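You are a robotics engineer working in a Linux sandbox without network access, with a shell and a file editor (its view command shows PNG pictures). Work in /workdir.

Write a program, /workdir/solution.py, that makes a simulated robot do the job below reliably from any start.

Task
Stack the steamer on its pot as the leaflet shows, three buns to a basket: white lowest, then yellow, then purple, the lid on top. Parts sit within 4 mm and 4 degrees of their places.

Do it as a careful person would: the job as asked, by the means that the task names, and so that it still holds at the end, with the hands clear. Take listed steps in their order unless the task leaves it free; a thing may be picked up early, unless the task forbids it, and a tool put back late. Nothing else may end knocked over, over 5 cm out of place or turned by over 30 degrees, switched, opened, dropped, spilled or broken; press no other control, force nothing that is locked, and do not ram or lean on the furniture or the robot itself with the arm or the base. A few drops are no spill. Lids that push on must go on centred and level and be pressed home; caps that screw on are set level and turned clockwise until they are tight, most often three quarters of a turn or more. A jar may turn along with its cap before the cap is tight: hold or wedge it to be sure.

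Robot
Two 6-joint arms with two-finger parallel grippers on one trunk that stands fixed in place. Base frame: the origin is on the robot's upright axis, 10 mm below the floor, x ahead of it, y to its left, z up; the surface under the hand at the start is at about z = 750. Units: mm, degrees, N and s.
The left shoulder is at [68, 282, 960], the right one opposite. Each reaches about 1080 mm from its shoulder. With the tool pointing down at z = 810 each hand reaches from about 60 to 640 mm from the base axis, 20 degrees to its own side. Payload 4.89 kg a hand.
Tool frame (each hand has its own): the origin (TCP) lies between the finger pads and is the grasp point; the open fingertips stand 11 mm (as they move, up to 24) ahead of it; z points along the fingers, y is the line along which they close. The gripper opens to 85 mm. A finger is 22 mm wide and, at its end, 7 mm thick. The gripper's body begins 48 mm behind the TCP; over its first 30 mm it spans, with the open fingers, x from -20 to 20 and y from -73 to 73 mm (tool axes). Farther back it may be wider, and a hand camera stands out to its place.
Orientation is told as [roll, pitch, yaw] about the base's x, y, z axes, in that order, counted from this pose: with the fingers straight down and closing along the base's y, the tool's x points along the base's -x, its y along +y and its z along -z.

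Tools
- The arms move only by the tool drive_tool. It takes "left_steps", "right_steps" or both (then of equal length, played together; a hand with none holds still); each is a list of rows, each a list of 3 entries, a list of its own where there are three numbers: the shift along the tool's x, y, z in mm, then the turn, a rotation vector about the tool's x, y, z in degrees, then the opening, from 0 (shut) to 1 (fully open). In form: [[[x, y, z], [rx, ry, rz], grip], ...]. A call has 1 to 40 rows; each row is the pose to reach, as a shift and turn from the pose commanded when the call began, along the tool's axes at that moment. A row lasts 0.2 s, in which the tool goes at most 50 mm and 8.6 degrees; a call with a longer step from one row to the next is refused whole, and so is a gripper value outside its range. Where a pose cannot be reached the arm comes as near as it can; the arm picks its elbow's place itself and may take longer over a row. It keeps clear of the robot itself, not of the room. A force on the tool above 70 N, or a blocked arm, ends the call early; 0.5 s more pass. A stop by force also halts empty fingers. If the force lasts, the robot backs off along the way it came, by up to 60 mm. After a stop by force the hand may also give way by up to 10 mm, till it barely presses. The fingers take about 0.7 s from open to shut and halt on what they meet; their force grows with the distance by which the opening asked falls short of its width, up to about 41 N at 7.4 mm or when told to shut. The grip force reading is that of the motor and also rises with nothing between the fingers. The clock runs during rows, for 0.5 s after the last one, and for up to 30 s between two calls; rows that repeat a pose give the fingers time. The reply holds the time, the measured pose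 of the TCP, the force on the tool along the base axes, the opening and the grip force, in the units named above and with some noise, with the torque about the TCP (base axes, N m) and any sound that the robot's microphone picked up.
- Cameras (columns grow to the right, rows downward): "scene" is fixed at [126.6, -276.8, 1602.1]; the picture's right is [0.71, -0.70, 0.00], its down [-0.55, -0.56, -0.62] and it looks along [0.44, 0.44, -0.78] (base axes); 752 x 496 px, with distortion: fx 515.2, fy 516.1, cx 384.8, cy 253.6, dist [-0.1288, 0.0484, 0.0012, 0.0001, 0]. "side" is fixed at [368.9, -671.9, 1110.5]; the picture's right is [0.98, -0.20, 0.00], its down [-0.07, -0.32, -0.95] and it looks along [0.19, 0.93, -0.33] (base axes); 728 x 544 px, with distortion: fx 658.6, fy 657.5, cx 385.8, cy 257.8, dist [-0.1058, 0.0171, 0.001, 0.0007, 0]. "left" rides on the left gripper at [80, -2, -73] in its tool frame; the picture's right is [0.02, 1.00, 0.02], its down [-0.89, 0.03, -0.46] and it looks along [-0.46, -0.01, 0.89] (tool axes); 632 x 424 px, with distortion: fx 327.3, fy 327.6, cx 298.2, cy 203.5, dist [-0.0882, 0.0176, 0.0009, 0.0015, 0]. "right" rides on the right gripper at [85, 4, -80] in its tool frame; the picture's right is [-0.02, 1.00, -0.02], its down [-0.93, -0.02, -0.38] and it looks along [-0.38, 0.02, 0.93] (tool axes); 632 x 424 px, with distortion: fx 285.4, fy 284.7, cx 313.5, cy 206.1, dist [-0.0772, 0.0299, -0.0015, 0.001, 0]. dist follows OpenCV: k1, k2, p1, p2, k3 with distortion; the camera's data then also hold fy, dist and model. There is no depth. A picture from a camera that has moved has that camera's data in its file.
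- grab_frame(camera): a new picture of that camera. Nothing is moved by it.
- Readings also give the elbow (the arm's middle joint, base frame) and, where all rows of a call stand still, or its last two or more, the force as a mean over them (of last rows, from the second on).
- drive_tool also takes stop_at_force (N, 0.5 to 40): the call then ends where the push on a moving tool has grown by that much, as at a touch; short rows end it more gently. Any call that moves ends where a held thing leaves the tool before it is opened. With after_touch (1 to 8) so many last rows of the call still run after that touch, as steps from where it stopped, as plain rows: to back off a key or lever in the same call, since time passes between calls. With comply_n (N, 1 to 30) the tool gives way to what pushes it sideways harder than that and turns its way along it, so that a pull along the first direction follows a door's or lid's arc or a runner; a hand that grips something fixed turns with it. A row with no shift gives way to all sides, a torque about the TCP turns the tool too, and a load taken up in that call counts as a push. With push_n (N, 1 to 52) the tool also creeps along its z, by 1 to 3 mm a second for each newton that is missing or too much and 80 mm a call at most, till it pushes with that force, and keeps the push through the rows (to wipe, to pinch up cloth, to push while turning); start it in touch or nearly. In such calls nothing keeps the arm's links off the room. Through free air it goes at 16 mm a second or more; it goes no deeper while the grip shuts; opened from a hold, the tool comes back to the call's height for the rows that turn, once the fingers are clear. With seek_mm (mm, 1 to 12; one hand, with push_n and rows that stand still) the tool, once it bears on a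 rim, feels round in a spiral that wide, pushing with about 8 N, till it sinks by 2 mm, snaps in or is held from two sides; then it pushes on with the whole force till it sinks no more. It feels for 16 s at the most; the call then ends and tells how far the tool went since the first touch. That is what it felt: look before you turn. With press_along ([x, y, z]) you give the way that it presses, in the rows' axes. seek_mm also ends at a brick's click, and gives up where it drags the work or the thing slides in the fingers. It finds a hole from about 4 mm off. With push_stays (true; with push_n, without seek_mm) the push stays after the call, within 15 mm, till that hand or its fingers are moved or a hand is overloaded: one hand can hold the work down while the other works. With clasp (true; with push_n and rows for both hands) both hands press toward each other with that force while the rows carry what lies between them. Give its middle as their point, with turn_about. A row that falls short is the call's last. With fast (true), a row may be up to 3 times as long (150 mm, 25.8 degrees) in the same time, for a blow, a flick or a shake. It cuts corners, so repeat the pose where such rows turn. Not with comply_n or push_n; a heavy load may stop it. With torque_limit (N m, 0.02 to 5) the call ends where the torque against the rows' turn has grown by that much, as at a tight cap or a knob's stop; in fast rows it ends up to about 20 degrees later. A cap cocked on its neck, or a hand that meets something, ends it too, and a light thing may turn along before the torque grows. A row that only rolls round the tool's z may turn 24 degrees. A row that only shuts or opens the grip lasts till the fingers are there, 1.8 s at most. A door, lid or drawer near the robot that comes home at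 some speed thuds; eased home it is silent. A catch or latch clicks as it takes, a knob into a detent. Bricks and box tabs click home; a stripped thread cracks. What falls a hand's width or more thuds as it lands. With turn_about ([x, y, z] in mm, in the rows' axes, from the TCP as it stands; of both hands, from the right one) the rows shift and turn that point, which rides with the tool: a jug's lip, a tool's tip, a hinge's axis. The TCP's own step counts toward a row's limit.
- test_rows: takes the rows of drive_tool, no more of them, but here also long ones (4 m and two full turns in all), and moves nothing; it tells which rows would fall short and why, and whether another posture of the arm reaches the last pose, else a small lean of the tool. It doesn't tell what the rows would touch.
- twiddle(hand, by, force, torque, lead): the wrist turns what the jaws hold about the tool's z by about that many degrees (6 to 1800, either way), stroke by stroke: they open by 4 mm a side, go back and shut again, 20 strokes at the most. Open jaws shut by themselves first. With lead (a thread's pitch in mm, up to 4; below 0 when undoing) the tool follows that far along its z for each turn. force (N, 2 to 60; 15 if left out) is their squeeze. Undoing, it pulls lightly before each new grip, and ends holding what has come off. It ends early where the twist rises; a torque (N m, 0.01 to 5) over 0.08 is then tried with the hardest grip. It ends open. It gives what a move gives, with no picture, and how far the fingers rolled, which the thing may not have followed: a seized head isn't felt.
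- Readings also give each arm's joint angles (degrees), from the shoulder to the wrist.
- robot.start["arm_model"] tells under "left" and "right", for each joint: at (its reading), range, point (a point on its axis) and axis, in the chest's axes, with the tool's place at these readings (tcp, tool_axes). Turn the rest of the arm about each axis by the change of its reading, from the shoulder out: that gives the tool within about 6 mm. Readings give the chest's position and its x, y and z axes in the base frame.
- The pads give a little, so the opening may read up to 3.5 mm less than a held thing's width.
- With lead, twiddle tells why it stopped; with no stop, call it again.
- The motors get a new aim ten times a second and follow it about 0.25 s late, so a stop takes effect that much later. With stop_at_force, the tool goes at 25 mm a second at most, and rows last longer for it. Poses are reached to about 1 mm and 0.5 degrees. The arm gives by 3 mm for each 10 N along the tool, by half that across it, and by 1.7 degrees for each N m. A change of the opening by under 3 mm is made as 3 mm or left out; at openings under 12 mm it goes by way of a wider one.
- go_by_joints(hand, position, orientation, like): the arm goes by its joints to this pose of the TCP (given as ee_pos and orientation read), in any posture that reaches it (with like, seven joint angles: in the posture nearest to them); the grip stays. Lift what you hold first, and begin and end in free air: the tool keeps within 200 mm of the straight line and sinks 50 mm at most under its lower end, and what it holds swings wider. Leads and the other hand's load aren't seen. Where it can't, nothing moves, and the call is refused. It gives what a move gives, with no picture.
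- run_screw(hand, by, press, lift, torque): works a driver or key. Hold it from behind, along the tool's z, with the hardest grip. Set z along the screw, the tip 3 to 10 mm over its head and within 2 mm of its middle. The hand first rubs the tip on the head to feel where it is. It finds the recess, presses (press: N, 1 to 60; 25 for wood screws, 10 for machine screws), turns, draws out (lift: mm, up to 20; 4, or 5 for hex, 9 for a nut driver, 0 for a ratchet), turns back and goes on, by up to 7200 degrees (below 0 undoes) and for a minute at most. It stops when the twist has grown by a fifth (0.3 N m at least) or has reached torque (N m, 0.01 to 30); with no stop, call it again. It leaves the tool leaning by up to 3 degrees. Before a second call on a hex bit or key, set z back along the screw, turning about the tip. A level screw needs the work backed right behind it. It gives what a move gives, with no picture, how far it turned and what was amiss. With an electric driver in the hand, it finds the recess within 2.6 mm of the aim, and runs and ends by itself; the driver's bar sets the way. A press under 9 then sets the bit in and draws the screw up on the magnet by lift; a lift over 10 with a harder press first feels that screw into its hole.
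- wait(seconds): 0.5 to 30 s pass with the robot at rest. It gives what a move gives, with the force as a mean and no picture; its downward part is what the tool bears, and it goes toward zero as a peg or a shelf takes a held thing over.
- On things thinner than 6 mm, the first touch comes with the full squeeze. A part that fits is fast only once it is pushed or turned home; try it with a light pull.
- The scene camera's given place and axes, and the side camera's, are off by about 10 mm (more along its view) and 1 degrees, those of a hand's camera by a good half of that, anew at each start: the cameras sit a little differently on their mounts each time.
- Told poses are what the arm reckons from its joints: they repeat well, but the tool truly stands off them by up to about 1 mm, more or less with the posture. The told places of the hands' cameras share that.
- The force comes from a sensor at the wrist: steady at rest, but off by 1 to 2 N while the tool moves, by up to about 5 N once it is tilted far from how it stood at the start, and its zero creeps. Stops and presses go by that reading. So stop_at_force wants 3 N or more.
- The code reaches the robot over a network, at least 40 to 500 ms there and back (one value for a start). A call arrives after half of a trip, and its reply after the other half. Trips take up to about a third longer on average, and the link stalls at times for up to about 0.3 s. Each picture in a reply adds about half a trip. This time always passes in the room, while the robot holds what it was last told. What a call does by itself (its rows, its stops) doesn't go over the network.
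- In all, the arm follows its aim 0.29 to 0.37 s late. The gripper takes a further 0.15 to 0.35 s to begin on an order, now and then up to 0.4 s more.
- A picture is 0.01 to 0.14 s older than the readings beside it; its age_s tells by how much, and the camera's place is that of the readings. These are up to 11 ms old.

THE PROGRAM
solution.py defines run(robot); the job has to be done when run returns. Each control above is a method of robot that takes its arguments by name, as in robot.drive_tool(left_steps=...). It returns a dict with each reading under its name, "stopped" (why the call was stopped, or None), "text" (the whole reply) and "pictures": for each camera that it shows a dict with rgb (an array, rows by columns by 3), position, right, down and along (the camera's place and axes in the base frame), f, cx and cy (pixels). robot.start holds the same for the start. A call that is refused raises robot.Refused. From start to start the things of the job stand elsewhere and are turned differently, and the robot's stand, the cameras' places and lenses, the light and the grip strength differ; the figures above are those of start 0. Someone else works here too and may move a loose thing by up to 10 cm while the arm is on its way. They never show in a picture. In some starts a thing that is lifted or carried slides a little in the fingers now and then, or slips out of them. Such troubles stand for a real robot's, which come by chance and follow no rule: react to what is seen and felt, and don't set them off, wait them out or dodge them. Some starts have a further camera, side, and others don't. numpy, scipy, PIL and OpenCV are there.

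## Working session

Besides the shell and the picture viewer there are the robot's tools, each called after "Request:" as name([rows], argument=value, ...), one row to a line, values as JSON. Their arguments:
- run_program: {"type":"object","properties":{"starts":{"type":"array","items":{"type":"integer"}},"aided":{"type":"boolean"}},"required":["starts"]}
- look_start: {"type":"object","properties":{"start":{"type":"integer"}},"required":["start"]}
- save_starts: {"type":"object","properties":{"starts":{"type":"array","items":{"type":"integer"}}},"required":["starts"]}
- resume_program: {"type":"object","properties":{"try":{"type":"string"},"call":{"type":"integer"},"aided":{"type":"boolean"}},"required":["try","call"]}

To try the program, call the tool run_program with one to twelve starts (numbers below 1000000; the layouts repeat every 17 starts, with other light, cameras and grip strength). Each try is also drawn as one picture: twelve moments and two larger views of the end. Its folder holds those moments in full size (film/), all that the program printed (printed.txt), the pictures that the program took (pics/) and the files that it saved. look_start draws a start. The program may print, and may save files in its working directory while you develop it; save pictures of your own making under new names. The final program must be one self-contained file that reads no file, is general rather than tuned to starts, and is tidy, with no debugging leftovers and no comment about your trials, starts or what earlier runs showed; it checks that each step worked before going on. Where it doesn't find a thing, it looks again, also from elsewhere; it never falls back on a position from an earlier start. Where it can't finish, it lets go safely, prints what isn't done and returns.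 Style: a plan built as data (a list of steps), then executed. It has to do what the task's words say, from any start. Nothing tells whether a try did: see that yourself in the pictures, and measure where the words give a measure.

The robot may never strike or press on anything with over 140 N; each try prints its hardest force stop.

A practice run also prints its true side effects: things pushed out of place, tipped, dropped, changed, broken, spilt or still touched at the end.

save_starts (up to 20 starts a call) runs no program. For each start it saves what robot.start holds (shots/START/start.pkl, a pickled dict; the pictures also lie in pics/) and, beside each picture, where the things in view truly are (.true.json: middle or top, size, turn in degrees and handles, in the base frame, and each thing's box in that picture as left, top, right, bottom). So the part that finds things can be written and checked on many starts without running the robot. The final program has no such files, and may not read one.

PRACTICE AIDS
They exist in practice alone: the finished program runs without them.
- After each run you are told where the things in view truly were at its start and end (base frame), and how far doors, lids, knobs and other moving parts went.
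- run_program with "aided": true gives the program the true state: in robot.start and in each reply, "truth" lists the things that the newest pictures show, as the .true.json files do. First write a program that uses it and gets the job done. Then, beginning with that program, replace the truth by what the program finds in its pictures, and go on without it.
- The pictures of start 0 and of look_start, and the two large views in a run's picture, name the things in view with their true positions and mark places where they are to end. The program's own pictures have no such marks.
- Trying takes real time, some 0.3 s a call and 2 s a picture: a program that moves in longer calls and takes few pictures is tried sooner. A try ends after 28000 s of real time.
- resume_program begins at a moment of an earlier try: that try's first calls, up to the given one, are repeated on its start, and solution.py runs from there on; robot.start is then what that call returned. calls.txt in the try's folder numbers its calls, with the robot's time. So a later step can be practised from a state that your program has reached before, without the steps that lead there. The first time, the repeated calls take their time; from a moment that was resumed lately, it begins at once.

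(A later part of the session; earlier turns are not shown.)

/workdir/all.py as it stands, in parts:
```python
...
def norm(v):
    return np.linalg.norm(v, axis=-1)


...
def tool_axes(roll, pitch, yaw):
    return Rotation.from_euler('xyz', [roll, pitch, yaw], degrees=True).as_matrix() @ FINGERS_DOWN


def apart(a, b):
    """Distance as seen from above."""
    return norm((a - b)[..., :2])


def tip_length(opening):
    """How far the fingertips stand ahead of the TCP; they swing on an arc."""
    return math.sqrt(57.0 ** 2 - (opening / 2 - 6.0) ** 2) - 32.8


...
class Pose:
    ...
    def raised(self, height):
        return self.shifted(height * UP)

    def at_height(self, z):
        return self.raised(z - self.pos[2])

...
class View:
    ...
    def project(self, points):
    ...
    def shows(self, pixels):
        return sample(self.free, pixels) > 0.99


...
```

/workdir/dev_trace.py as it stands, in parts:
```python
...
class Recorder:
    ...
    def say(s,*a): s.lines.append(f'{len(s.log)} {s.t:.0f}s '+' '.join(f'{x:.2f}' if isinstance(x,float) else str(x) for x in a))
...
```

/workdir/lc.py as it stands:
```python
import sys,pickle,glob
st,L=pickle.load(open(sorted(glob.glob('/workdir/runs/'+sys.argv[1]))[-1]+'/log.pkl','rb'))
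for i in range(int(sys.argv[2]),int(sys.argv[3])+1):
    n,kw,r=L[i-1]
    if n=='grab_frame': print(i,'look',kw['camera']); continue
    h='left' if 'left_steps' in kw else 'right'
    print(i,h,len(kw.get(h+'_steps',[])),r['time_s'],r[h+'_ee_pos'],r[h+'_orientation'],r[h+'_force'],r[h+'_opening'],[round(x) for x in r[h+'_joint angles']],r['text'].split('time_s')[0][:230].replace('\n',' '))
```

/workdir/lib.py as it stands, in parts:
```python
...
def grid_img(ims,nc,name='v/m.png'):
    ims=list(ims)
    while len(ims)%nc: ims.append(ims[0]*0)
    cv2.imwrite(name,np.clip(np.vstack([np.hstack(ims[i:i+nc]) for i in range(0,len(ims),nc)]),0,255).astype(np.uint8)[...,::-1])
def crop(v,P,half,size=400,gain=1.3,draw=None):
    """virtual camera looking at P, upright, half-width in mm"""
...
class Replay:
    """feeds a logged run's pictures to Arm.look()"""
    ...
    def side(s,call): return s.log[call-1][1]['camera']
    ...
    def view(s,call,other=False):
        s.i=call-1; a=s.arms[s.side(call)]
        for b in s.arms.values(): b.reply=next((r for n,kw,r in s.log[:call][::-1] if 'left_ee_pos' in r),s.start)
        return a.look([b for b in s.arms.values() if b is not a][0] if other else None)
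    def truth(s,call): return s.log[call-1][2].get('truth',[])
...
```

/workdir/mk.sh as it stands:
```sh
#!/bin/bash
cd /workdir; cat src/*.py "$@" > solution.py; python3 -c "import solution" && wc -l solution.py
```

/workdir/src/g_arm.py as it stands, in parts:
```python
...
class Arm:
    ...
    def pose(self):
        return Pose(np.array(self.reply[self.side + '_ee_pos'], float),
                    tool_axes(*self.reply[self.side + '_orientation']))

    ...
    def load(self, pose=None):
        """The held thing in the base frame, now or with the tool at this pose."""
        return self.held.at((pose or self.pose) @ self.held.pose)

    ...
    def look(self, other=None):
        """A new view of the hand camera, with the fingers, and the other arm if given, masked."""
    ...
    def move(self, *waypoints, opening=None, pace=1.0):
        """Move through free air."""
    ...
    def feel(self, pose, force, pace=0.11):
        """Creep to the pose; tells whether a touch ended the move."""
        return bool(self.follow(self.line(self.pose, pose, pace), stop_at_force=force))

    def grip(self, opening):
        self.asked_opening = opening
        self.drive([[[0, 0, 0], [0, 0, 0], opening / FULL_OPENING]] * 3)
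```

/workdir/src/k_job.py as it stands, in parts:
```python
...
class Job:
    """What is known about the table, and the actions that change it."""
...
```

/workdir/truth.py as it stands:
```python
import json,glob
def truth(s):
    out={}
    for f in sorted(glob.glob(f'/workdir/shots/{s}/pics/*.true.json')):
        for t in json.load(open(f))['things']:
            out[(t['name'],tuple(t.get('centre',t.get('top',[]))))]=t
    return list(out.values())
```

```bash
cd /workdir; for s in 0 4 14; do echo "--- $s"; grep -E 'PRINT|STOP|TEXT|MISSED|CRASH|NONE|survey|aside' runs/009_start$s/trace.txt | cut -c1-200; done; echo; grep -E 'basket|lid' runs/009_start14/trace.txt | grep -E 'sits|=='; grep -A200 '==  purple' runs/009_start4/trace.txt | sed -n 14,62p | cut -c1-150
```

```text
--- 0
31 48s aside right [ 559. -280. 1069.] 174 0
53 82s survey 750.20 945 [569.8 146.5 750.2] bbblpppwwwyyy 602
64 110s aside right [ 621.  -71. 1071.] 82 0
79 135s aside left [ 740.  281. 1070.] 159 0
95 168s aside left [ 560.  490. 1071.] 101 47
138 244s aside right [ 500. -140. 1070.] 183 0
149 266s aside right [ 620.  -69. 1071.] 147 0
168 302s PRINT yellow bun in basket 2: the fingers closed to 0 mm
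173 314s aside left [ 680.  280. 1069.] 124 0
190 333s aside right [ 560. -210. 1071.] 212 0
198 341s  again basket NONE
198 341s survey 750.20 945 [570.6 147.  750.6] blpppyyy 504
209 367s aside left [ 741.  280. 1070.] 88 0
219 386s aside left [ 560.  420. 1070.] 66 31
262 465s aside right [ 501. -140. 1070.] 183 0
273 486s aside right [ 680.  -70. 1070.] 150 0
288 511s aside left [ 620.  281. 1071.] 175 0
295 525s aside left [ 740.  279. 1070.] 69 0
305 544s aside left [ 559.  420. 1070.] 60 31
348 624s aside right [ 500. -140. 1072.] 183 0
359 644s aside right [ 620.  -71. 1070.] 140 0
377 669s PRINT The steamer is stacked.
--- 4
31 51s aside right [ 559. -280. 1068.] 167 0
53 87s survey 748.66 1007 [817.7 145.9 749.7] bbblpppwwwyyy 368
64 117s aside right [ 681.  -71. 1068.] 121 0
79 143s aside left [ 560.  280. 1069.] 178 0
95 177s aside left [ 560.  350. 1069.] 76 15
100 191s aside right [ 560. -280. 1068.] 210 0
120 228s aside right [ 561. -490. 1069.] 89 47
146 283s aside right [ 740.  -70. 1068.] 152 0
161 311s aside left [ 560.  281. 1068.] 220 0
178 351s aside left [ 560.  350. 1069.] 83 15
183 364s aside right [ 499. -281. 1067.] 139 9
228 456s aside right [ 742.  -70. 1068.] 75 0
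243 483s aside left [ 560.  209. 1068.] 179 0
250 498s aside left [ 560.  280. 1069.] 59 0
261 523s aside left [ 560.  350. 1068.] 75 15
266 537s aside right [ 560. -350. 1069.] 151 15
286 576s aside right [ 560. -420. 1069.] 104 31
293 592s STOP stopped in row 7 (left hand): the held thing left the tool; the commanded pose is now the measured one
293 592s TEXT heard: thud
293 592s PRINT purple bun in basket 3: the left hand was stopped: stopped in row 7 (left hand): the held thing left the tool; the commanded pose is now the measured one
298 602s aside left [ 680.  280. 1069.] 124 0
315 626s aside right [ 561. -211. 1069.] 213 0
323 635s  again lid NONE
323 635s survey 748.66 1007 [819.1 146.  748.5] l 274
327 643s PRINT purple bun in basket 3: the part was not seen
332 652s aside left [ 560.  280. 1069.] 168 0
349 673s aside right [ 559. -210. 1068.] 168 0
357 681s  again lid NONE
357 681s survey 748.66 1007 [819.3 145.7 748.5]  384
361 690s PRINT purple bun in basket 3: the part was not seen
365 696s PRINT Not done: purple bun in basket 3, lid on tier 4
--- 14
31 53s aside right [ 560. -280. 1057.] 194 0
53 90s survey 736.55 1029 [726.5 153.5 736.4] bbblpppwwwyyy 361
64 122s aside right [ 741.  -70. 1055.] 89 0
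79 149s aside left [ 559.  211. 1057.] 193 0
86 165s aside left [ 561.  280. 1056.] 89 0
96 186s aside left [ 500.  350. 1057.] 83 26
139 277s aside right [ 440.  -71. 1057.] 191 0
150 300s aside right [ 680.  -70. 1056.] 78 0
165 328s aside left [ 560.  210. 1056.] 163 0
172 344s aside left [ 559.  280. 1057.] 88 0
182 367s aside left [ 560.  420. 1057.] 103 31
187 380s aside right [ 498. -280. 1055.] 152 9
213 434s aside left [ 560.  350. 1056.] 81 16
228 469s aside right [ 440.  -70. 1054.] 191 0
239 492s aside right [ 560.  -70. 1056.] 147 0
254 520s aside left [ 560.  280. 1057.] 180 0
270 552s aside left [ 560.  420. 1057.] 103 31
275 563s aside right [ 561. -350. 1059.] 69 16
333 687s aside left [ 559.  211. 1056.] 163 0
340 702s aside left [ 560.  280. 1057.] 88 0
350 722s aside left [ 560.  420. 1056.] 104 31
355 731s aside right [ 439.  -70. 1056.] 194 0
366 755s aside right [ 740.  -71. 1057.] 128 0
384 784s PRINT The steamer is stacked.

57 106s ==  basket on tier 1 0.00
78 145s sits basket [-1.3 -1.4  0.4] 0.79 0.10 | err [-0.5 -1.   0.7] tilt 0.7/0 yaw -0.3
78 145s ==  white bun in basket 1 150
100 194s sits basket [ 0.7 -0.7 -0. ] 0.89 0.23 | err [-0.3 -0.4  0.7] tilt 0.1/0 yaw -0.1
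100 194s ==  white bun in basket 1 270
119 231s sits basket [ 0.  -0.2 -0.1] 0.87 0.12 | err [-0.6 -0.7  0.8] tilt 0.2/0 yaw -0.2
119 231s ==  white bun in basket 1 30
138 273s sits basket [-0.6 -0.5  0.7] 0.89 0.79 | err [-0.4 -0.4  0.7] tilt 0.1/0 yaw 0.4
143 283s sits basket [-0.2 -0.6 -0.1] 0.82 0.23 | err [-0.6 -0.9  0.5] tilt 0.5/0 yaw -0.1
143 283s ==  basket on tier 2 0.00
164 325s sits basket [-0.1 -1.5 -0.3] 0.84 0.97 | err [ 0.3 -1.5 -0.3] tilt 0.1/0 yaw -0.4
164 325s ==  yellow bun in basket 2 150
186 375s sits basket [ 0.7 -0.5 -0. ] 0.92 1.15 | err [ 0.3 -0.8  0.2] tilt 0.1/0 yaw -0.2
186 375s ==  yellow bun in basket 2 270
206 417s sits basket [ 0.2 -0.4 -0.1] 0.85 0.99 | err [ 0.2 -1.4 -0. ] tilt 0.4/0 yaw -0.4
206 417s ==  yellow bun in basket 2 30
227 465s sits basket [-0.3 -0.9 -0.2] 0.92 1.14 | err [ 0. -1.  0.] tilt 0.2/0 yaw -0.2
232 474s sits basket [ 0.1 -0.5 -0. ] 0.85 0.96 | err [ 0.1 -1.3 -0. ] tilt 0.5/0 yaw -0.4
232 474s ==  basket on tier 3 0.00
253 517s sits basket [-1.2 -1.   0.3] 0.79 -0.11 | err [-0.1 -1.3  0.8] tilt 0.5/0 yaw 0.5
253 517s ==  purple bun in basket 3 150
274 558s sits basket [-0.8 -0.2 -0.1] 0.87 0.01 | err [ 0.  -0.6  0.8] tilt 0.0/0 yaw 0.6
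274 558s ==  purple bun in basket 3 270
294 604s sits basket [ 0.2  0.5 -0.2] 0.77 -0.08 | err [ 0.1 -1.1  0.6] tilt 0.6/0 yaw 0.5
294 604s ==  purple bun in basket 3 30
313 644s sits basket [-0.1 -0.7  0.5] 0.80 -0.13 | err [ 0.  -1.1  0.5] tilt 0.2/0 yaw 0.5
313 644s ==  purple bun in basket 3 270
332 683s sits basket [ 0.5 -0.6 -0.2] 0.80 -0.12 | err [ 0.2 -1.3  0.7] tilt 0.6/0 yaw 0.5
332 683s ==  purple bun in basket 3 150
354 728s sits basket [-0.5 -0.7 -0.2] 0.90 0.03 | err [ 0.3 -0.9  0.6] tilt 0.1/0 yaw 0.7
359 738s sits basket [-0.6 -0.5  0.2] 0.81 -0.10 | err [-0.2 -1.2  0.8] tilt 0.9/0 yaw 0.5
359 738s ==  lid on tier 4 0.00
380 778s sits lid [-1.   0.7  0.3] 0.93  | err [-0.3 -0.7  0.6] tilt 0.4/0
258 518s feel True [ 0.3 -0.3  4.5] [-0.2 -0.9  1.2]
259 520s grip 49.10 49.10 0.00 [ 0.2  0.2 -1.1]
261 523s aside left [ 560.  350. 1068.] 75 15
265 532s  again basket [ 1.  -0.5  0.9] 0.79 | err [ 0.2 -0.3 -0.4] tilt 0.3/0 yaw -0.0
265 532s sits basket [ 1.  -0.5  0.9] 0.79 0.54 | err [ 0.2 -0.3 -0.4] tilt 0.3/0 yaw -0.0
265 532s sits purple [-0.1 -0.1  0.4] 0.95  | err [-0.7  0.1 -0. ] tilt 0.0/0
265 532s ==  purple bun in basket 3 270
265 532s choose [629. -55. 768.] left 37 [  0.  10. -30.] [ -0.  10. -55.]
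266 537s aside right [ 560. -350. 1069.] 151 15
268 541s  again purple [ 0.6 -0.1  0.3] 0.95 | err [ 0.1 -0.4 -0.6] tilt 0.0/0
268 541s approach [630.1 -55.4 768.4] | err [ 0.1 -0.4 -0.6] tilt 0.0/0
270 546s feel False [ 0.2 -0.3  0. ] [-0.1  0.1 -0.3]
271 549s grip 0.00 42.30 23.10 [-0.2  0.1  0. ]
274 555s hold [ 1.  -1.   0.9] [-0. -0. -0.] 0.83 | err [-0.  -0.1 -0.4] tilt 0.0/3
274 555s  again basket [ 0.1 -0.5 -0.5] 0.92 | err [ 0.4 -0.8 -0.9] tilt 0.2/0 yaw 0.4
276 560s feel False [ 0.3  0.8 -0.1] [-0.4  0.2 -0.3]
277 560s hold [ 0.4 -0.  -0.1] [0. 0. 0.] 0.76 | err [-0.5  0.8  0.3] tilt 0.0/3
279 564s feel True [-0.3 -0.3  4.7] [ 0.  -0.3  1.4]
280 566s grip 50.00 50.00 0.20 [-0.2 -0.3 -0.6]
285 574s  again basket [0.  0.1 0.3] 0.91 | err [ 0.4 -0.6 -0.6] tilt 0.1/0 yaw 0.5
285 574s sits basket [0.  0.1 0.3] 0.91 1.05 | err [ 0.4 -0.6 -0.6] tilt 0.1/0 yaw 0.5
285 574s sits purple [-0.1 -0.1  0.4] 0.98  | err [-0.6 -0.3 -0.2] tilt 0.0/0
285 574s sits purple [-0.2 -0.8  0.3] 0.96  | err [ 0.2  0.1 -0.3] tilt 0.0/0
285 574s ==  purple bun in basket 3 30
285 574s choose [ 512. -110.  765.] left 18 [  0.  20. -45.] [ 0. 20. 65.]
286 576s aside right [ 560. -420. 1069.] 104 31
288 581s  again purple [ 0.2  0.  -0.3] 0.95 | err [ 0.8 -1.1 -0.3] tilt 0.0/18
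288 581s approach [ 511.8 -110.1  764.6] | err [ 0.8 -1.1 -0.3] tilt 0.0/18
290 586s feel False [-0.7 -0.3 -0. ] [-0.1 -0.3 -0.5]
291 588s grip 0.00 41.70 22.60 [-1.8  1.8  5.2]
293 592s STOP stopped in row 7 (left hand): the held thing left the tool; the commanded pose is now the measured one
293 592s TEXT heard: thud
293 592s PRINT purple bun in basket 3: the left hand was stopped: stopped in row 7 (left hand): the held thing left the tool; the commanded pose is no
294 593s grip 85.00 85.20 0.10 [ 0.1  0.2 -0.3]
296 596s grip 22.80 22.80 0.10 [ 0.2 -0.1 -0.5]
298 602s aside left [ 680.  280. 1069.] 124 0
315 626s aside right [ 561. -211. 1069.] 213 0
323 635s  again lid NONE
323 635s  again basket [-0.3  0.7  0.5] 0.75 | err [ 0.1  0.1 -0.1] tilt 0.2/0 yaw 0.1
323 635s survey 748.66 1007 [819.1 146.  748.5] l 274
327 643s  again basket [ 0.3 -0.7 -0.6] 0.91 | err [ 0.4 -0.7 -0.7] tilt 0.1/0 yaw 0.5
327 643s sits basket [ 0.3 -0.7 -0.6] 0.91 1.05 | err [ 0.4 -0.7 -0.7] tilt 0.1/0 yaw 0.5
327 643s sits purple [-0.1 -0.1  0.5] 0.96  | err [-0.6 -0.3 -0.2] tilt 0.0/0
327 643s sits purple [-0.3 -0.7  0.5] 0.91  | err [ 0.1  0.1 -0.2] tilt 0.0/0
327 643s ==  purple bun in basket 3 30
327 643s PRINT purple bun in basket 3: the part was not seen
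328 645s grip 85.00 85.20 0.00 [-0.1  0.2 -0.8]
330 648s grip 85.00 85.20 0.00 [-0.3  0.1  0.2]
332 652s aside left [ 560.  280. 1069.] 168 0
```

View /workdir/runs/009_start0/film.png

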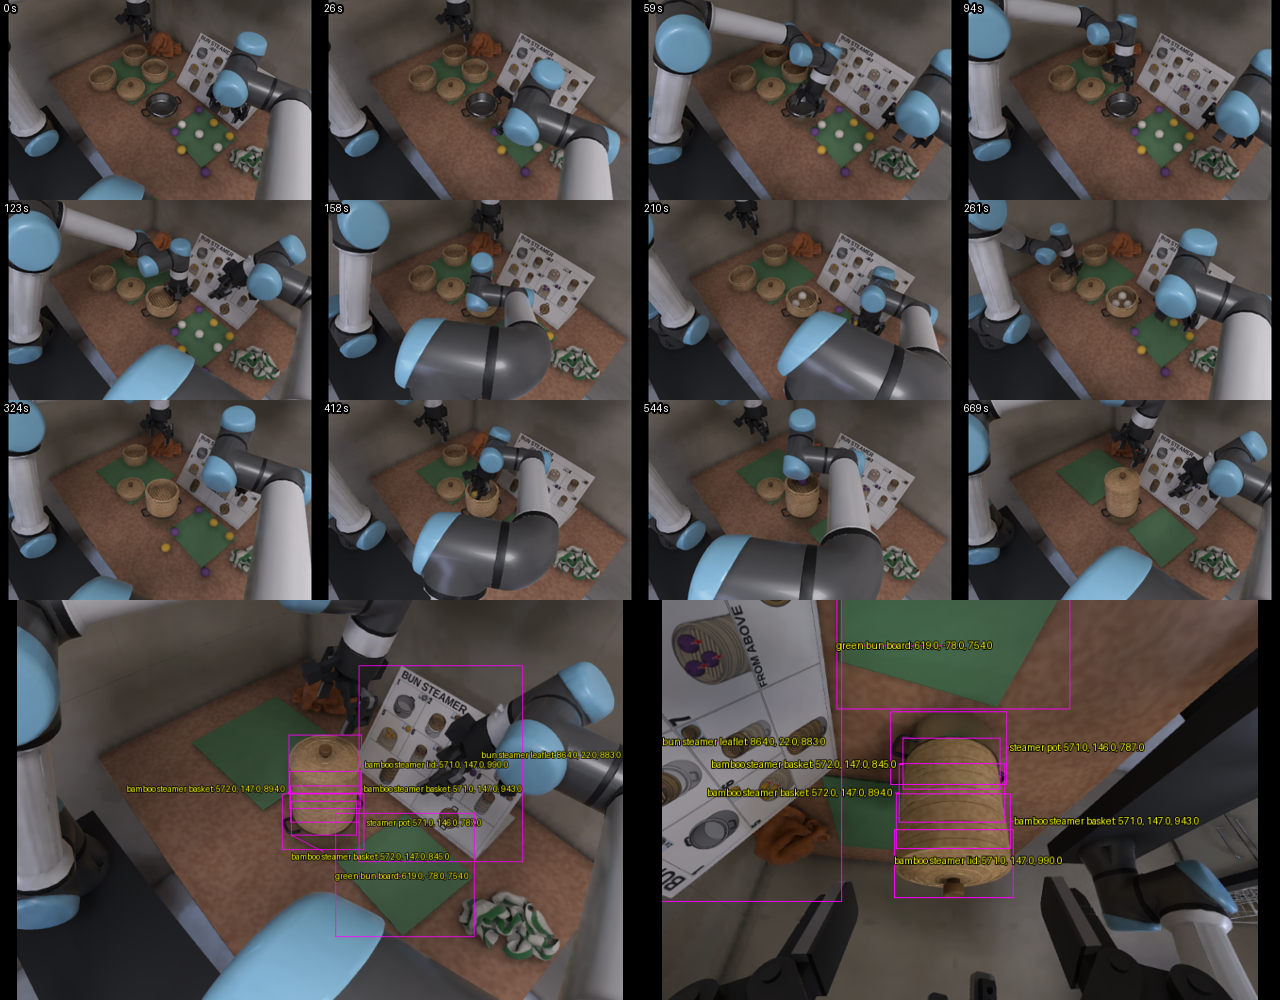

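```bash
cd /workdir && grep -A7 '==  yellow' runs/009_start0/trace.txt | cut -c1-130 | head -40; grep -E 'hold|again pot' runs/009_start14/trace.txt | grep -E 'yaw' | cut -c1-130; python3 - <<'E'
from lib import *
R=Replay('009_start4'); ims=[]
for i in R.calls:
    if 298<i<324:
        v=R.view(i); P=np.array([641,-254,767.])
        if v.shows(v.project(P[None]))[0]: ims.append(crop(v,P,60,250,1.5))
        for t in R.truth(i):
            if 'purple' in t['name'] and t['centre'][2]<800: tt=t
print(tt); ims=ims[:5]
ims.append(crop(R.view(288),np.array([511,-109,769.]),40,250,1.5))
for d,P in(('009_start4',(555,-174,769.)),('009_start0',(485,-64,768.)),('009_start0',(701,-79,772.)),('009_start14',(745,15,761.))):
    R=Replay(d); P=np.array(P)
    for i in R.calls:
        if i>55 and R.log[i-2][0]=='drive_tool' and norm(np.array(R.log[i-2][2][R.side(i)+'_ee_pos'])-P)<100: ims.append(crop(R.view(i),P,40,250,1.3))
grid_img(ims,6)
E
```

```text
163 292s ==  yellow bun in basket 2 150
163 292s choose [485. -64. 765.] right 21 [ -0. -20.  30.] [  0. -20.  42.]
165 296s  again yellow [-0.4  0.  -0.3] 0.95 | err [-0.2  0.3  1. ] tilt 0.0/14
165 296s approach [484.8 -63.7 765.2] | err [-0.2  0.3  1. ] tilt 0.0/14
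167 300s feel False [-0.2  0.2  0.5] [ 0.5 -0.5  0.3]
168 302s grip 0.00 0.00 32.80 [-0.2  0.1  0.1]
168 302s PRINT yellow bun in basket 2: the fingers closed to 0 mm
169 304s grip 8.00 8.10 0.10 [ 0.  -0.1  0. ]
--
202 352s ==  yellow bun in basket 2 150
202 352s choose [445.  -6. 762.] right 21 [  0. -20.  30.] [  0. -20.  42.]
204 356s  again yellow [ 0.6  0.1 -1.1] 0.95 | err [-0.4 -0.1 -0.5] tilt 0.0/0
204 356s approach [445.6  -6.1 760.8] | err [-0.4 -0.1 -0.5] tilt 0.0/0
206 360s feel False [ 0.3 -0.1 -0.6] [0.5 0.  0.1]
207 362s grip 0.00 40.00 40.30 [-0.1  0.   0.1]
209 367s aside left [ 741.  280. 1070.] 88 0
211 371s hold [-0.6  0.7  0.1] [ 0.  0. -0.] 0.61 | err [-0.2  0.7 -0.7] tilt 0.4/0
--
223 391s ==  yellow bun in basket 2 270
223 391s choose [700. -79. 769.] right 22 [ 0. 20. 15.] [  0.  20. -18.]
225 394s  again yellow [0.1 0.4 1. ] 0.95 | err [-1.   0.   1.6] tilt 0.0/0
225 394s approach [700.  -79.  769.8] | err [-1.   0.   1.6] tilt 0.0/0
227 399s feel False [ 0.1  0.5 -0.5] [ 0.2  0.  -1. ]
228 401s grip 0.00 39.50 41.20 [0.2 0.2 0.1]
231 407s hold [-0.3  0.8  0.5] [ 0. -0.  0.] 0.81 | err [-0.6  0.1  0.8] tilt 0.3/0
231 407s  again basket [0.1 0.3 0.1] 0.87 | err [-1.1  0.1  0.2] tilt 1.0/0 yaw 0.0
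--
242 425s ==  yellow bun in basket 2 30
242 425s choose [ 694. -176.  768.] right 22 [ 0. 20. 15.] [ -0.  20. 102.]
244 429s  again yellow [0.1 0.1 1.5] 0.95 | err [-1.4 -0.1  1.7] tilt 0.0/0
244 429s approach [ 693.6 -176.1  769.9] | err [-1.4 -0.1  1.7] tilt 0.0/0
246 434s feel False [ 0.5  0.3 -0.5] [-0.2 -0.2 -0.2]
247 436s grip 0.00 38.90 40.70 [0.1 0.1 0. ]
250 443s hold [-0.   1.1  0.1] [-0. -0. -0.] 0.71 | err [-1.  -0.3  0.8] tilt 0.4/0
250 443s  again basket [ 0.1 -0.3  0.4] 0.75 | err [-1.1 -0.6  0.8] tilt 0.4/0 yaw 0.3
57 106s  again pot [ 0.3 -0.3  0. ] 0.85 | err [-0.2 -0.8  0.5] tilt 0.0/0 yaw -0.4
66 126s hold [-0.7  1.5 -0.1] [-1.4  0.  -0. ] 0.95 | err [ 0.5 -0.2 -0.3] tilt 1.6/1 yaw -0.3
67 126s  again pot [-0.7  1.9 -1.6] 0.90 | err [-0.9  1.1 -1.1] tilt 0.0/0 yaw 0.2
70 131s hold [ 0.3  0.2 -0.1] [-0.3  0.2 -0. ] 0.97 | err [ 0.2  0.5 -0.6] tilt 0.4/1 yaw -0.3
152 305s hold [0.8 1.4 0.3] [-1.9  0.9  0. ] 0.97 | err [-0.8  0.6 -0.5] tilt 2.2/1 yaw -0.4
156 310s hold [-0.3 -0.6  0.7] [ 0.6 -1.1  0. ] 0.97 | err [ 0.2  0.6 -1.4] tilt 1.0/1 yaw -0.4
241 497s hold [-0.8 -0.2 -0.5] [-0.4 -0.2 -0. ] 0.97 | err [0.7 0.1 0.2] tilt 0.5/1 yaw 0.1
245 502s hold [0.4 0.1 0.1] [-0.   0.1 -0. ] 0.96 | err [-0.  -0.7  0.5] tilt 0.1/0 yaw 0.7
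{'name': 'frozen purple bun', 'centre': [641.0, -254.0, 767.0], 'size': [43.0, 43.0, 32.0], 'yaw': -127.0, 'tilt': 115, 'foot_top_z': [739.0, 795.0]}
```

View /workdir/v/m.png

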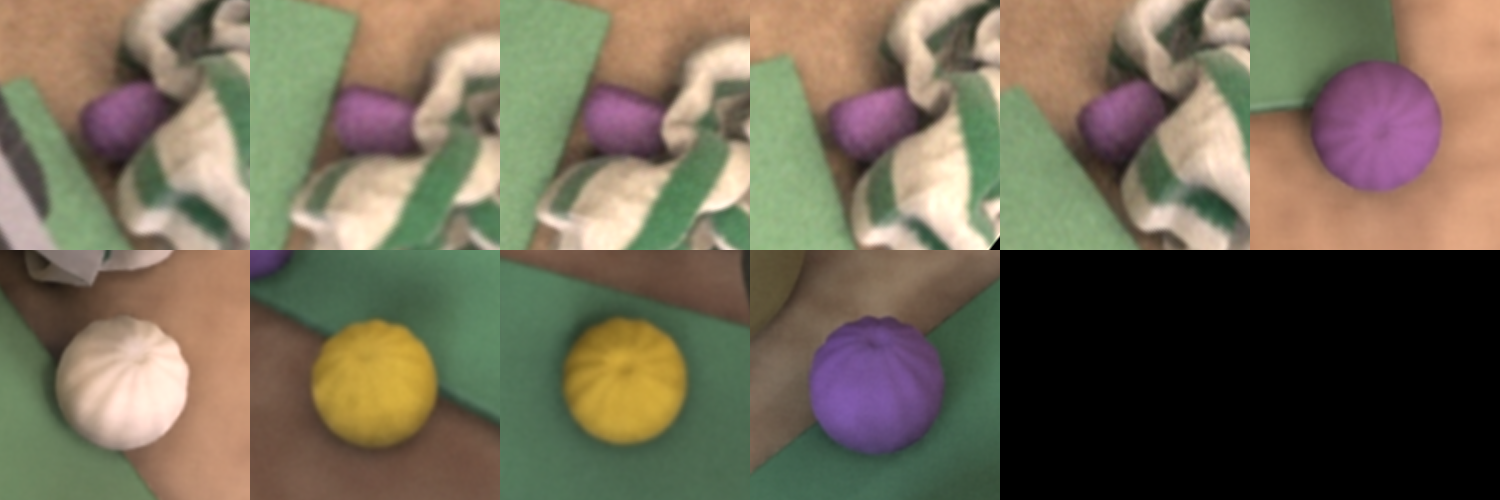

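```bash
cd /workdir && cat > dev_exp.py <<'E'

def _run(rec):
    j=Job(rec); L,R=j.arms['left'],j.arms['right']; say=rec.say
    P=lambda x,y,z,p=0,yaw=0:Pose(np.array([x,y,z],float),tool_axes(0,p,yaw))
    def tr(a,name,near):
        a.look(); T=[t for t in rec.truth if name in t['name'] and 'board' not in t['name']]
        if not T: return None
        t=min(T,key=lambda t:norm(np.array(t['centre'])-near)); say(t['name'],t['centre'],t['tilt'],t['yaw']); return t
    n=0 if abs(rec.start['right_ee_pos'][0]-578)<1 else 1
    T=rec.start['truth']; z0=[t for t in T if 'pot' in t['name']][0]['foot_top_z'][0]; zb=z0+7.3; say('z0',z0)
    if n==0:
        for op,p in((55,0),(40,0),(55,20)):
            R.move(P(650,-120,zb+70,p),opening=op); R.move(P(650,-120,zb+34,p),pace=.4); R.feel(P(650,-120,zb+14,p),3.5,.03); say('touch',op,p,R.pose.pos[2]-zb,tip_length(op),R.reply['right_force'])
        R.move(P(602,-69,zb+90),opening=52)
        for h in (1.5,3,5,7,9,11,13,16):
            R.move(P(602,-69,zb+22.4+h),pace=.3); R.grip(42); R.grip(36); say('h',R.pose.pos[2]-zb-22.4); R.grip(0); R.grip(50); 
        tr(R,'white',[602,-69,770]); R.move(P(602,-69,zb+190))
        R.move(P(560,-280,1060))
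        for dx in (0,3,5,-7):
            t=tr(L,'basket',[734,367,787]) if dx==0 else t
            c=np.array(t['centre']); g=P(c[0],c[1]-70,c[2]+28)
            L.move(g.raised(100),opening=36); L.move(g,pace=.3); L.grip(0); L.move(g.at_height(920),pace=.4)
            g=P(571+dx,146-70,845+28); L.move(g.at_height(920),g.raised(14),pace=.5); L.feel(g.raised(-3),4,.035); L.grip(36); L.move(g.raised(90),pace=.4); t=tr(L,'basket',[571,146,845]); tr(L,'pot',[571,146,800])
    else:
        for k,t in enumerate([t for t in T if 'frozen' in t['name'] and not t['tilt']]):
            c=np.array(t['centre'],float); R.move(P(*c[:2],max(900,R.pose.pos[2])),P(*c[:2],860),opening=54); t=tr(R,t['name'],c)
            if t is None or t['tilt']>5: continue
            c=np.array(t['centre'],float); g=P(c[0],c[1],c[2]+11); R.move(g.raised(45)); R.feel(g,5); R.grip(0)
            h=(60,120,180,250)[k%4]; R.move(P(c[0],c[1],c[2]+11+h,20*(k//4)),pace=.6); R.grip(46); R.grip(46); say('drop',h,c); tr(R,t['name'],c)
        R.move(P(600,-80,1050,20),opening=85); R.look(); say([(t['name'][7:10],t['centre'],t['tilt']) for t in rec.truth if 'frozen' in t['name']])
E
./mk.sh dev_trace.py dev_exp.py
```

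```text
1426 solution.py
```

Request:
run_program(starts=[0,17], aided=true)

```text
start 0: the program ran to its end; ended at 164 s after 94 calls; force stops 0; side effects: none; picture: runs/010_start0/film.png
truly, at the start (base frame, mm): steamer pot middle [571.0, 146.0, 787.0], turned -108.0 degrees; bamboo steamer basket middle [743.0, 553.0, 787.0], turned 101.0 degrees; frozen white bun middle [602.0, -69.0, 772.0], turned -79.0 degrees; frozen white bun middle [609.0, -171.0, 772.0], turned -3.0 degrees; frozen white bun middle [582.0, 22.0, 772.0], turned 179.0 degrees; bamboo steamer basket middle [485.0, 524.0, 786.0], turned -159.0 degrees; frozen yellow bun middle [485.0, -64.0, 768.0], turned -52.0 degrees; frozen yellow bun middle [701.0, -79.0, 772.0], turned 97.0 degrees; frozen yellow bun middle [695.0, -176.0, 772.0], turned -27.0 degrees; bamboo steamer basket middle [734.0, 367.0, 787.0], turned 15.0 degrees; frozen purple bun middle [483.0, -202.0, 765.0], turned -72.0 degrees; frozen purple bun middle [529.0, 18.0, 772.0], turned 35.0 degrees; frozen purple bun middle [711.0, 20.0, 772.0], turned -91.0 degrees; bamboo steamer lid middle [554.0, 364.0, 785.0], turned -143.0 degrees; green bun board middle [619.0, -78.0, 754.0], turned -97.0 degrees; tea towel middle [664.0, -332.0, 774.0], its own corners [[639.0, -256.0, 751.0], [594.0, -329.0, 761.0], [715.0, -391.0, 773.0], [662.0, -386.0, 819.0]], 15% lying open
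truly, at the end (base frame, mm): steamer pot middle [573.0, 147.0, 787.0], turned -109.0 degrees; bamboo steamer basket middle [743.0, 553.0, 787.0], turned 101.0 degrees; frozen white bun middle [603.0, -69.0, 772.0], turned -77.0 degrees; frozen white bun middle [609.0, -171.0, 772.0], turned -3.0 degrees; frozen white bun middle [582.0, 22.0, 772.0], turned 179.0 degrees; bamboo steamer basket middle [485.0, 524.0, 786.0], turned -159.0 degrees; frozen yellow bun middle [485.0, -64.0, 768.0], turned -53.0 degrees; frozen yellow bun middle [701.0, -79.0, 772.0], turned 97.0 degrees; frozen yellow bun middle [695.0, -176.0, 772.0], turned -27.0 degrees; bamboo steamer basket middle [566.0, 145.0, 848.0], turned 11.0 degrees; frozen purple bun middle [483.0, -202.0, 765.0], turned -72.0 degrees; frozen purple bun middle [529.0, 18.0, 772.0], turned 35.0 degrees; frozen purple bun middle [711.0, 20.0, 772.0], turned -91.0 degrees; bamboo steamer lid middle [554.0, 364.0, 785.0], turned -143.0 degrees; green bun board middle [619.0, -78.0, 754.0], turned -97.0 degrees; tea towel middle [664.0, -332.0, 774.0], its own corners [[639.0, -256.0, 751.0], [594.0, -329.0, 761.0], [715.0, -391.0, 773.0], [662.0, -386.0, 819.0]], 15% lying open

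start 17: the program ran to its end; ended at 118 s after 74 calls; force stops 0; side effects: bs bun22 on the floor; picture: runs/010_start17/film.png
truly, at the start (base frame, mm): steamer pot middle [571.0, 146.0, 787.0], turned -108.0 degrees; bamboo steamer basket middle [742.0, 553.0, 787.0], turned 101.0 degrees; frozen white bun middle [602.0, -69.0, 772.0], turned -79.0 degrees; frozen white bun middle [609.0, -171.0, 772.0], turned -3.0 degrees; frozen white bun middle [582.0, 22.0, 772.0], turned 179.0 degrees; bamboo steamer basket middle [485.0, 524.0, 786.0], turned -159.0 degrees; frozen yellow bun middle [485.0, -63.0, 768.0], turned -52.0 degrees; frozen yellow bun middle [701.0, -79.0, 772.0], turned 97.0 degrees; frozen yellow bun middle [695.0, -176.0, 772.0], turned -27.0 degrees; bamboo steamer basket middle [734.0, 367.0, 787.0], turned 15.0 degrees; frozen purple bun middle [483.0, -202.0, 765.0], turned -72.0 degrees; frozen purple bun middle [529.0, 19.0, 772.0], turned 35.0 degrees; frozen purple bun middle [711.0, 21.0, 772.0], turned -91.0 degrees; bamboo steamer lid middle [554.0, 364.0, 785.0], turned -143.0 degrees; tea towel middle [664.0, -332.0, 774.0], its own corners [[639.0, -256.0, 751.0], [594.0, -329.0, 761.0], [715.0, -391.0, 773.0], [662.0, -386.0, 819.0]], 15% lying open; green basket board middle [656.0, 454.0, 754.0], turned -91.0 degrees
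truly, at the end (base frame, mm): steamer pot middle [571.0, 146.0, 787.0], turned -108.0 degrees; bamboo steamer basket middle [742.0, 553.0, 787.0], turned 101.0 degrees; frozen white bun middle [552.0, -112.0, 772.0], turned -47.0 degrees; frozen white bun middle [594.0, -117.0, 772.0], turned 6.0 degrees; frozen white bun middle [537.0, -72.0, 772.0], turned 75.0 degrees; bamboo steamer basket middle [485.0, 524.0, 786.0], turned -159.0 degrees; frozen yellow bun middle [484.0, -64.0, 768.0], turned -55.0 degrees; frozen yellow bun middle [691.0, -88.0, 772.0], turned 88.0 degrees; frozen yellow bun middle [527.0, -209.0, 765.0], turned -21.0 degrees; bamboo steamer basket middle [734.0, 367.0, 787.0], turned 15.0 degrees; frozen purple bun middle [447.0, -324.0, 765.0], turned 159.0 degrees; frozen purple bun middle [479.0, 120.0, 764.0], turned 145.0 degrees; frozen purple bun middle [151.0, 160.0, 63.0], turned 34.0 degrees; bamboo steamer lid middle [554.0, 364.0, 785.0], turned -143.0 degrees; green bun board middle [618.0, -81.0, 754.0], turned -97.0 degrees; bun steamer leaflet middle [864.0, 22.0, 883.0], turned -92.0 degrees
```

```bash
cd /workdir && grep -vE 'grip (42|50|46|36.00 3[56])' runs/010_start0/trace.txt | cut -d' ' -f3- ; grep -vE 'grip|feel' runs/010_start17/trace.txt | cut -d' ' -f3-
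```

```text
z0 750.00
feel True [0.8 0.1 5.5] [ 0.1 -0.4  1.4]
touch 55 0 19.50 19.99 [-0.1, -0.2, 1.3]
feel True [0.2 0.  8.1] [ 0.1 -0.5  0.2]
touch 40 0 22.10 22.45 [-0.1, -0.3, 0.8]
feel True [ 0.3 -0.3  8.2] [-0.2  0.3  0.9]
touch 55 20 22.20 19.99 [-0.2, 0.7, 1.6]
grip 36.00 39.20 7.90 [0.  0.1 0.5]
h 1.40
grip 0.00 39.20 38.10 [-0.1 -0.1 -0.2]
grip 36.00 39.20 11.40 [ 0.1 -0.1  0. ]
h 3.20
grip 0.00 39.20 37.70 [0.  0.2 0.2]
grip 36.00 39.20 11.30 [0.  0.3 0.1]
h 4.70
grip 0.00 39.20 38.30 [-0.1 -0.1 -0.1]
grip 36.00 39.20 10.60 [0.1 0.2 0.1]
h 7.50
grip 0.00 39.20 38.10 [-0.2 -0.2  0.1]
grip 36.00 39.20 10.40 [-0.1  0.1  0.1]
h 8.50
grip 0.00 39.20 38.30 [0.1 0.1 0. ]
grip 36.00 39.20 10.40 [ 0.  -0.1  0.1]
h 10.80
grip 0.00 39.20 37.80 [0.1 0.  0. ]
grip 36.00 38.10 6.90 [-0.2  0.   0.2]
h 13.30
grip 0.00 38.10 37.30 [ 0.   0.  -0.1]
grip 36.00 37.20 4.40 [ 0.  -0.3 -0.1]
h 15.30
grip 0.00 37.20 36.30 [0.1 0.4 0. ]
frozen white bun [603.0, -69.0, 772.0] 0 -77.00
bamboo steamer basket [734.0, 367.0, 787.0] 0 15.00
grip 0.00 10.90 40.80 [ 0.2 -0.3  0.4]
feel True [-0.2  0.5  2.3] [ 0.1 -0.5  1.3]
bamboo steamer basket [572.0, 147.0, 845.0] 0 14.00
steamer pot [571.0, 146.0, 787.0] 0 -108.00
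grip 0.00 10.90 41.10 [-1.2 -0.8  0.4]
feel True [0.1 0.3 6.1] [-1.2  0.   0.1]
bamboo steamer basket [572.0, 146.0, 845.0] 0 13.00
steamer pot [571.0, 147.0, 787.0] 0 -108.00
grip 0.00 10.40 40.90 [ 0.2 -0.3 -0.1]
feel True [-0.7 -0.9  6.5] [-0.1 -0.4  0.6]
bamboo steamer basket [573.0, 146.0, 845.0] 0 13.00
steamer pot [571.0, 147.0, 787.0] 0 -108.00
grip 0.00 10.10 40.30 [-1.9 -0.2 -0.4]
feel True [-0.2 -0.4  7.9] [0.3 0.1 0. ]
bamboo steamer basket [566.0, 145.0, 848.0] 3 11.00
steamer pot [573.0, 147.0, 787.0] 0 -109.00
z0 750.00
frozen white bun [602.0, -69.0, 772.0] 0 -79.00
drop 60 [602. -69. 772.]
frozen white bun [568.0, -75.0, 772.0] 0 -50.00
frozen white bun [609.0, -171.0, 772.0] 0 -3.00
TEXT heard: thud
drop 120 [ 609. -171.  772.]
frozen white bun [592.0, -109.0, 772.0] 0 6.00
frozen white bun [582.0, 22.0, 772.0] 0 179.00
TEXT heard: thud
drop 180 [582.  22. 772.]
frozen white bun [538.0, -66.0, 772.0] 151 74.00
frozen yellow bun [701.0, -79.0, 772.0] 0 97.00
TEXT heard: thud
drop 250 [701. -79. 772.]
frozen yellow bun [691.0, -85.0, 772.0] 0 88.00
frozen yellow bun [695.0, -176.0, 772.0] 0 -27.00
drop 60 [ 695. -176.  772.]
frozen yellow bun [691.0, -85.0, 772.0] 0 88.00
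frozen purple bun [483.0, -202.0, 765.0] 0 -72.00
TEXT heard: thud
drop 120 [ 483. -202.  765.]
frozen purple bun [447.0, -324.0, 765.0] 151 159.00
frozen purple bun [527.0, 11.0, 772.0] 0 36.00
TEXT heard: thud
drop 180 [527.  11. 772.]
frozen purple bun [479.0, 120.0, 764.0] 160 145.00
frozen purple bun [709.0, 17.0, 772.0] 0 -90.00
TEXT heard: thud
TEXT heard: thud
drop 250 [709.  17. 772.]
frozen purple bun [479.0, 120.0, 764.0] 160 145.00
[('whi', [552.0, -112.0, 772.0], 0), ('whi', [594.0, -117.0, 772.0], 0), ('whi', [537.0, -72.0, 772.0], 151), ('yel', [484.0, -64.0, 768.0], 14), ('yel', [691.0, -88.0, 772.0], 0), ('yel', [527.0, -209.0, 765.0], 0), ('pur', [447.0, -324.0, 765.0], 151), ('pur', [479.0, 120.0, 764.0], 160), ('pur', [151.0, 160.0, 63.0], 126)]
```

```bash
cd /workdir && cat > dev_exp2.py <<'E'

def _run(rec):
    rec.start=dict(rec.start); rec.start.setdefault('arm_model',ARM_MODEL); rec.start.setdefault('pictures',{})
    j=Job(rec); a=min(j.arms.values(),key=lambda a:a.pose.pos[2])
    def tr():
        a.look(); rec.say(a.pose.pos,a.opening,[(t['name'][7:10],t['centre'],t['tilt']) for t in rec.truth if 'frozen' in t['name'] and apart(np.array(t['centre']),a.pose.pos)<90])
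    tr(); a.grip(0); tr()
    if a.opening>20:
        a.move(a.pose.raised(75),pace=.4); tr()
        for k in range(4): a.move(a.pose.raised(40),pace=.7); tr()
E
python3 - <<'E' >> dev_exp2.py
import pickle; print('ARM_MODEL=',pickle.load(open('/workdir/shots/0/start.pkl','rb'))['arm_model'])
E
./mk.sh dev_trace.py dev_exp2.py
```

```text
1407 solution.py
```

Request:
resume_program(try="009_start0", call=167, aided=true)

```text
start 0: the program ran to its end; ended at 304 s after 5 calls; force stops 0; side effects: none; picture: runs/011_start0/film.png
truly, at the start (base frame, mm): steamer pot middle [571.0, 146.0, 787.0], turned -108.0 degrees; bamboo steamer basket middle [743.0, 553.0, 787.0], turned 101.0 degrees; frozen white bun middle [602.0, -69.0, 772.0], turned -79.0 degrees; frozen white bun middle [609.0, -171.0, 772.0], turned -3.0 degrees; frozen white bun middle [582.0, 22.0, 772.0], turned 179.0 degrees; bamboo steamer basket middle [485.0, 524.0, 786.0], turned -159.0 degrees; frozen yellow bun middle [485.0, -64.0, 768.0], turned -52.0 degrees; frozen yellow bun middle [701.0, -79.0, 772.0], turned 97.0 degrees; frozen yellow bun middle [695.0, -176.0, 772.0], turned -27.0 degrees; bamboo steamer basket middle [734.0, 367.0, 787.0], turned 15.0 degrees; frozen purple bun middle [483.0, -202.0, 765.0], turned -72.0 degrees; frozen purple bun middle [529.0, 18.0, 772.0], turned 35.0 degrees; frozen purple bun middle [711.0, 20.0, 772.0], turned -91.0 degrees; bamboo steamer lid middle [554.0, 364.0, 785.0], turned -143.0 degrees; green bun board middle [619.0, -78.0, 754.0], turned -97.0 degrees; tea towel middle [664.0, -332.0, 774.0], its own corners [[639.0, -256.0, 751.0], [594.0, -329.0, 761.0], [715.0, -391.0, 773.0], [662.0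, -386.0, 819.0]], 15% lying open
truly, at the end (base frame, mm): steamer pot middle [571.0, 146.0, 787.0], turned -108.0 degrees; bamboo steamer basket middle [743.0, 553.0, 787.0], turned 101.0 degrees; frozen white bun middle [540.0, 158.0, 845.0], turned -112.0 degrees; frozen white bun middle [579.0, 115.0, 845.0], turned 69.0 degrees; frozen white bun middle [597.0, 170.0, 845.0], turned 71.0 degrees; bamboo steamer basket middle [572.0, 147.0, 894.0], turned 73.0 degrees; frozen yellow bun middle [446.0, -6.0, 765.0], turned -26.0 degrees; frozen yellow bun middle [701.0, -79.0, 772.0], turned 97.0 degrees; frozen yellow bun middle [695.0, -176.0, 772.0], turned -27.0 degrees; bamboo steamer basket middle [572.0, 147.0, 845.0], turned 71.0 degrees; frozen purple bun middle [483.0, -202.0, 765.0], turned -72.0 degrees; frozen purple bun middle [529.0, 18.0, 772.0], turned 35.0 degrees; frozen purple bun middle [711.0, 20.0, 772.0], turned -91.0 degrees; bamboo steamer lid middle [554.0, 364.0, 785.0], turned -143.0 degrees; green bun board middle [619.0, -78.0, 754.0], turned -97.0 degrees; tea towel middle [664.0, -332.0, 774.0], its own corners [[639.0, -256.0, 751.0], [594.0, -329.0, 761.0], [715.0, -391.0, 773.0], [662.0, -386.0, 819.0]], 15% lying open
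```

Request:
resume_program(try="009_start4", call=290, aided=true)

```text
start 4: the program ran to its end; ended at 595 s after 10 calls; force stops 0; side effects: none; picture: runs/012_start4/film.png
truly, at the start (base frame, mm): steamer pot middle [818.0, 145.0, 788.0], turned -144.0 degrees; bamboo steamer basket middle [865.0, 309.0, 788.0], turned 15.0 degrees; frozen white bun middle [517.0, 95.0, 765.0], turned 158.0 degrees; frozen white bun middle [555.0, -174.0, 769.0], turned 160.0 degrees; frozen white bun middle [773.0, -88.0, 773.0], turned -174.0 degrees; bamboo steamer basket middle [924.0, 510.0, 788.0], turned -139.0 degrees; frozen yellow bun middle [717.0, -143.0, 773.0], turned -75.0 degrees; frozen yellow bun middle [719.0, -18.0, 773.0], turned -13.0 degrees; frozen yellow bun middle [673.0, -201.0, 773.0], turned 9.0 degrees; bamboo steamer basket middle [1020.0, 222.0, 788.0], turned -56.0 degrees; frozen purple bun middle [511.0, -109.0, 769.0], turned 161.0 degrees; frozen purple bun middle [693.0, -86.0, 773.0], turned 16.0 degrees; frozen purple bun middle [630.0, -55.0, 773.0], turned 178.0 degrees; bamboo steamer lid middle [1124.0, 387.0, 786.0], turned -111.0 degrees; tea towel middle [589.0, -310.0, 773.0], its own corners [[610.0, -232.0, 750.0], [533.0, -270.0, 760.0], [601.0, -387.0, 772.0], [559.0, -355.0, 818.0]], 15% lying open; green bun board middle [681.0, -102.0, 753.0], turned -127.0 degrees
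truly, at the end (base frame, mm): steamer pot middle [818.0, 145.0, 788.0], turned -144.0 degrees; bamboo steamer basket middle [818.0, 145.0, 849.0], turned 36.0 degrees; frozen white bun middle [798.0, 174.0, 849.0], turned 118.0 degrees; frozen white bun middle [802.0, 112.0, 849.0], turned -60.0 degrees; frozen white bun middle [853.0, 149.0, 849.0], turned -63.0 degrees; bamboo steamer basket middle [819.0, 146.0, 954.0], turned -144.0 degrees; frozen yellow bun middle [799.0, 175.0, 902.0], turned 155.0 degrees; frozen yellow bun middle [855.0, 150.0, 902.0], turned -158.0 degrees; frozen yellow bun middle [804.0, 113.0, 902.0], turned 17.0 degrees; bamboo steamer basket middle [819.0, 146.0, 902.0], turned -143.0 degrees; frozen purple bun middle [634.0, -200.0, 775.0], turned 157.0 degrees; frozen purple bun middle [856.0, 149.0, 954.0], turned -160.0 degrees; frozen purple bun middle [798.0, 174.0, 954.0], turned 151.0 degrees; bamboo steamer lid middle [1124.0, 387.0, 786.0], turned -111.0 degrees; green bun board middle [677.0, -103.0, 753.0], turned -126.0 degrees; tea towel middle [589.0, -310.0, 772.0], its own corners [[610.0, -232.0, 750.0], [532.0, -267.0, 756.0], [602.0, -388.0, 768.0], [563.0, -357.0, 818.0]], 15% lying open
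```

```bash
cd /workdir; for d in $(ls -d runs/01[12]*); do echo $d; cut -c1-220 $d/trace.txt | head -20; done; python3 lc.py 009_start4 290 293 | cut -c1-150
```

```text
runs/011_start0
3 0s [479.9 -66.3 780.9] 54.30 [('yel', [446.0, -6.0, 765.0], 0)]
4 303s grip 0.00 0.00 33.30 [ 0.   0.1 -0.2]
5 303s [479.9 -66.3 780.9] 0.00 [('yel', [446.0, -6.0, 765.0], 0)]
runs/012_start4
3 0s [ 515.  -114.2  779.4] 56.80 [('pur', [511.0, -109.0, 769.0], 18)]
4 589s grip 0.00 41.70 23.10 [-0.8  1.1  5.4]
5 589s [ 516.1 -114.   781.2] 41.70 [('pur', [510.0, -109.0, 769.0], 17)]
7 591s [ 514.9 -113.2  854.2] 41.70 [('pur', [509.0, -108.0, 842.0], 17)]
9 593s [ 514.9 -113.7  894.6] 41.70 [('pur', [508.0, -108.0, 883.0], 17)]
10 595s STOP stopped in row 3 (left hand): the held thing left the tool; the commanded pose is now the measured one
10 595s TEXT heard: thud
10 595s CRASH Traceback (most recent call last):
  File "solution.py", line 1392, in run
    _run(rec)
    ~~~~^^^^^
  File "solution.py", line 1406, in _run
    for k in range(4): a.move(a.pose.raised(40),pace=.7); tr()
                       ~~~~~~^^^^^^^^^^^^^^^^^^^^^^^^^^^
  File "solution.py", line 842, in move
    raise Setback(f'the {self.side} hand was stopped: {stopped}')
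<run_path>.Setback: the left hand was stopped: stopped in row 3 (left hand): the held thing left the tool; the commanded pose is now the measured one

290 left 10 585.5 [514.9, -114.2, 779.4] [0.2, 20.1, -44.9] [0.4, -0.3, -1.1] 56.8 [39, 52, 0, 66, 98, 92, -5] 
291 left 3 587.6 [516.0, -113.8, 781.2] [-0.2, 19.7, -45.0] [-1.4, 1.5, 4.1] 41.7 [39, 51, 0, 67, 98, 92, -6] 
292 left 6 589.6 [515.8, -113.6, 853.8] [-0.3, 20.1, -45.1] [0.4, 0.3, -1.8] 41.7 [39, 47, 0, 63, 90, 92, -6] 
293 left 29 591.7 [514.9, -113.9, 1028.3] [-0.3, 19.6, -45.1] [0.1, -0.2, -1.0] 14.8 [39, 42, 0, 46, 68, 92, -6] 
```

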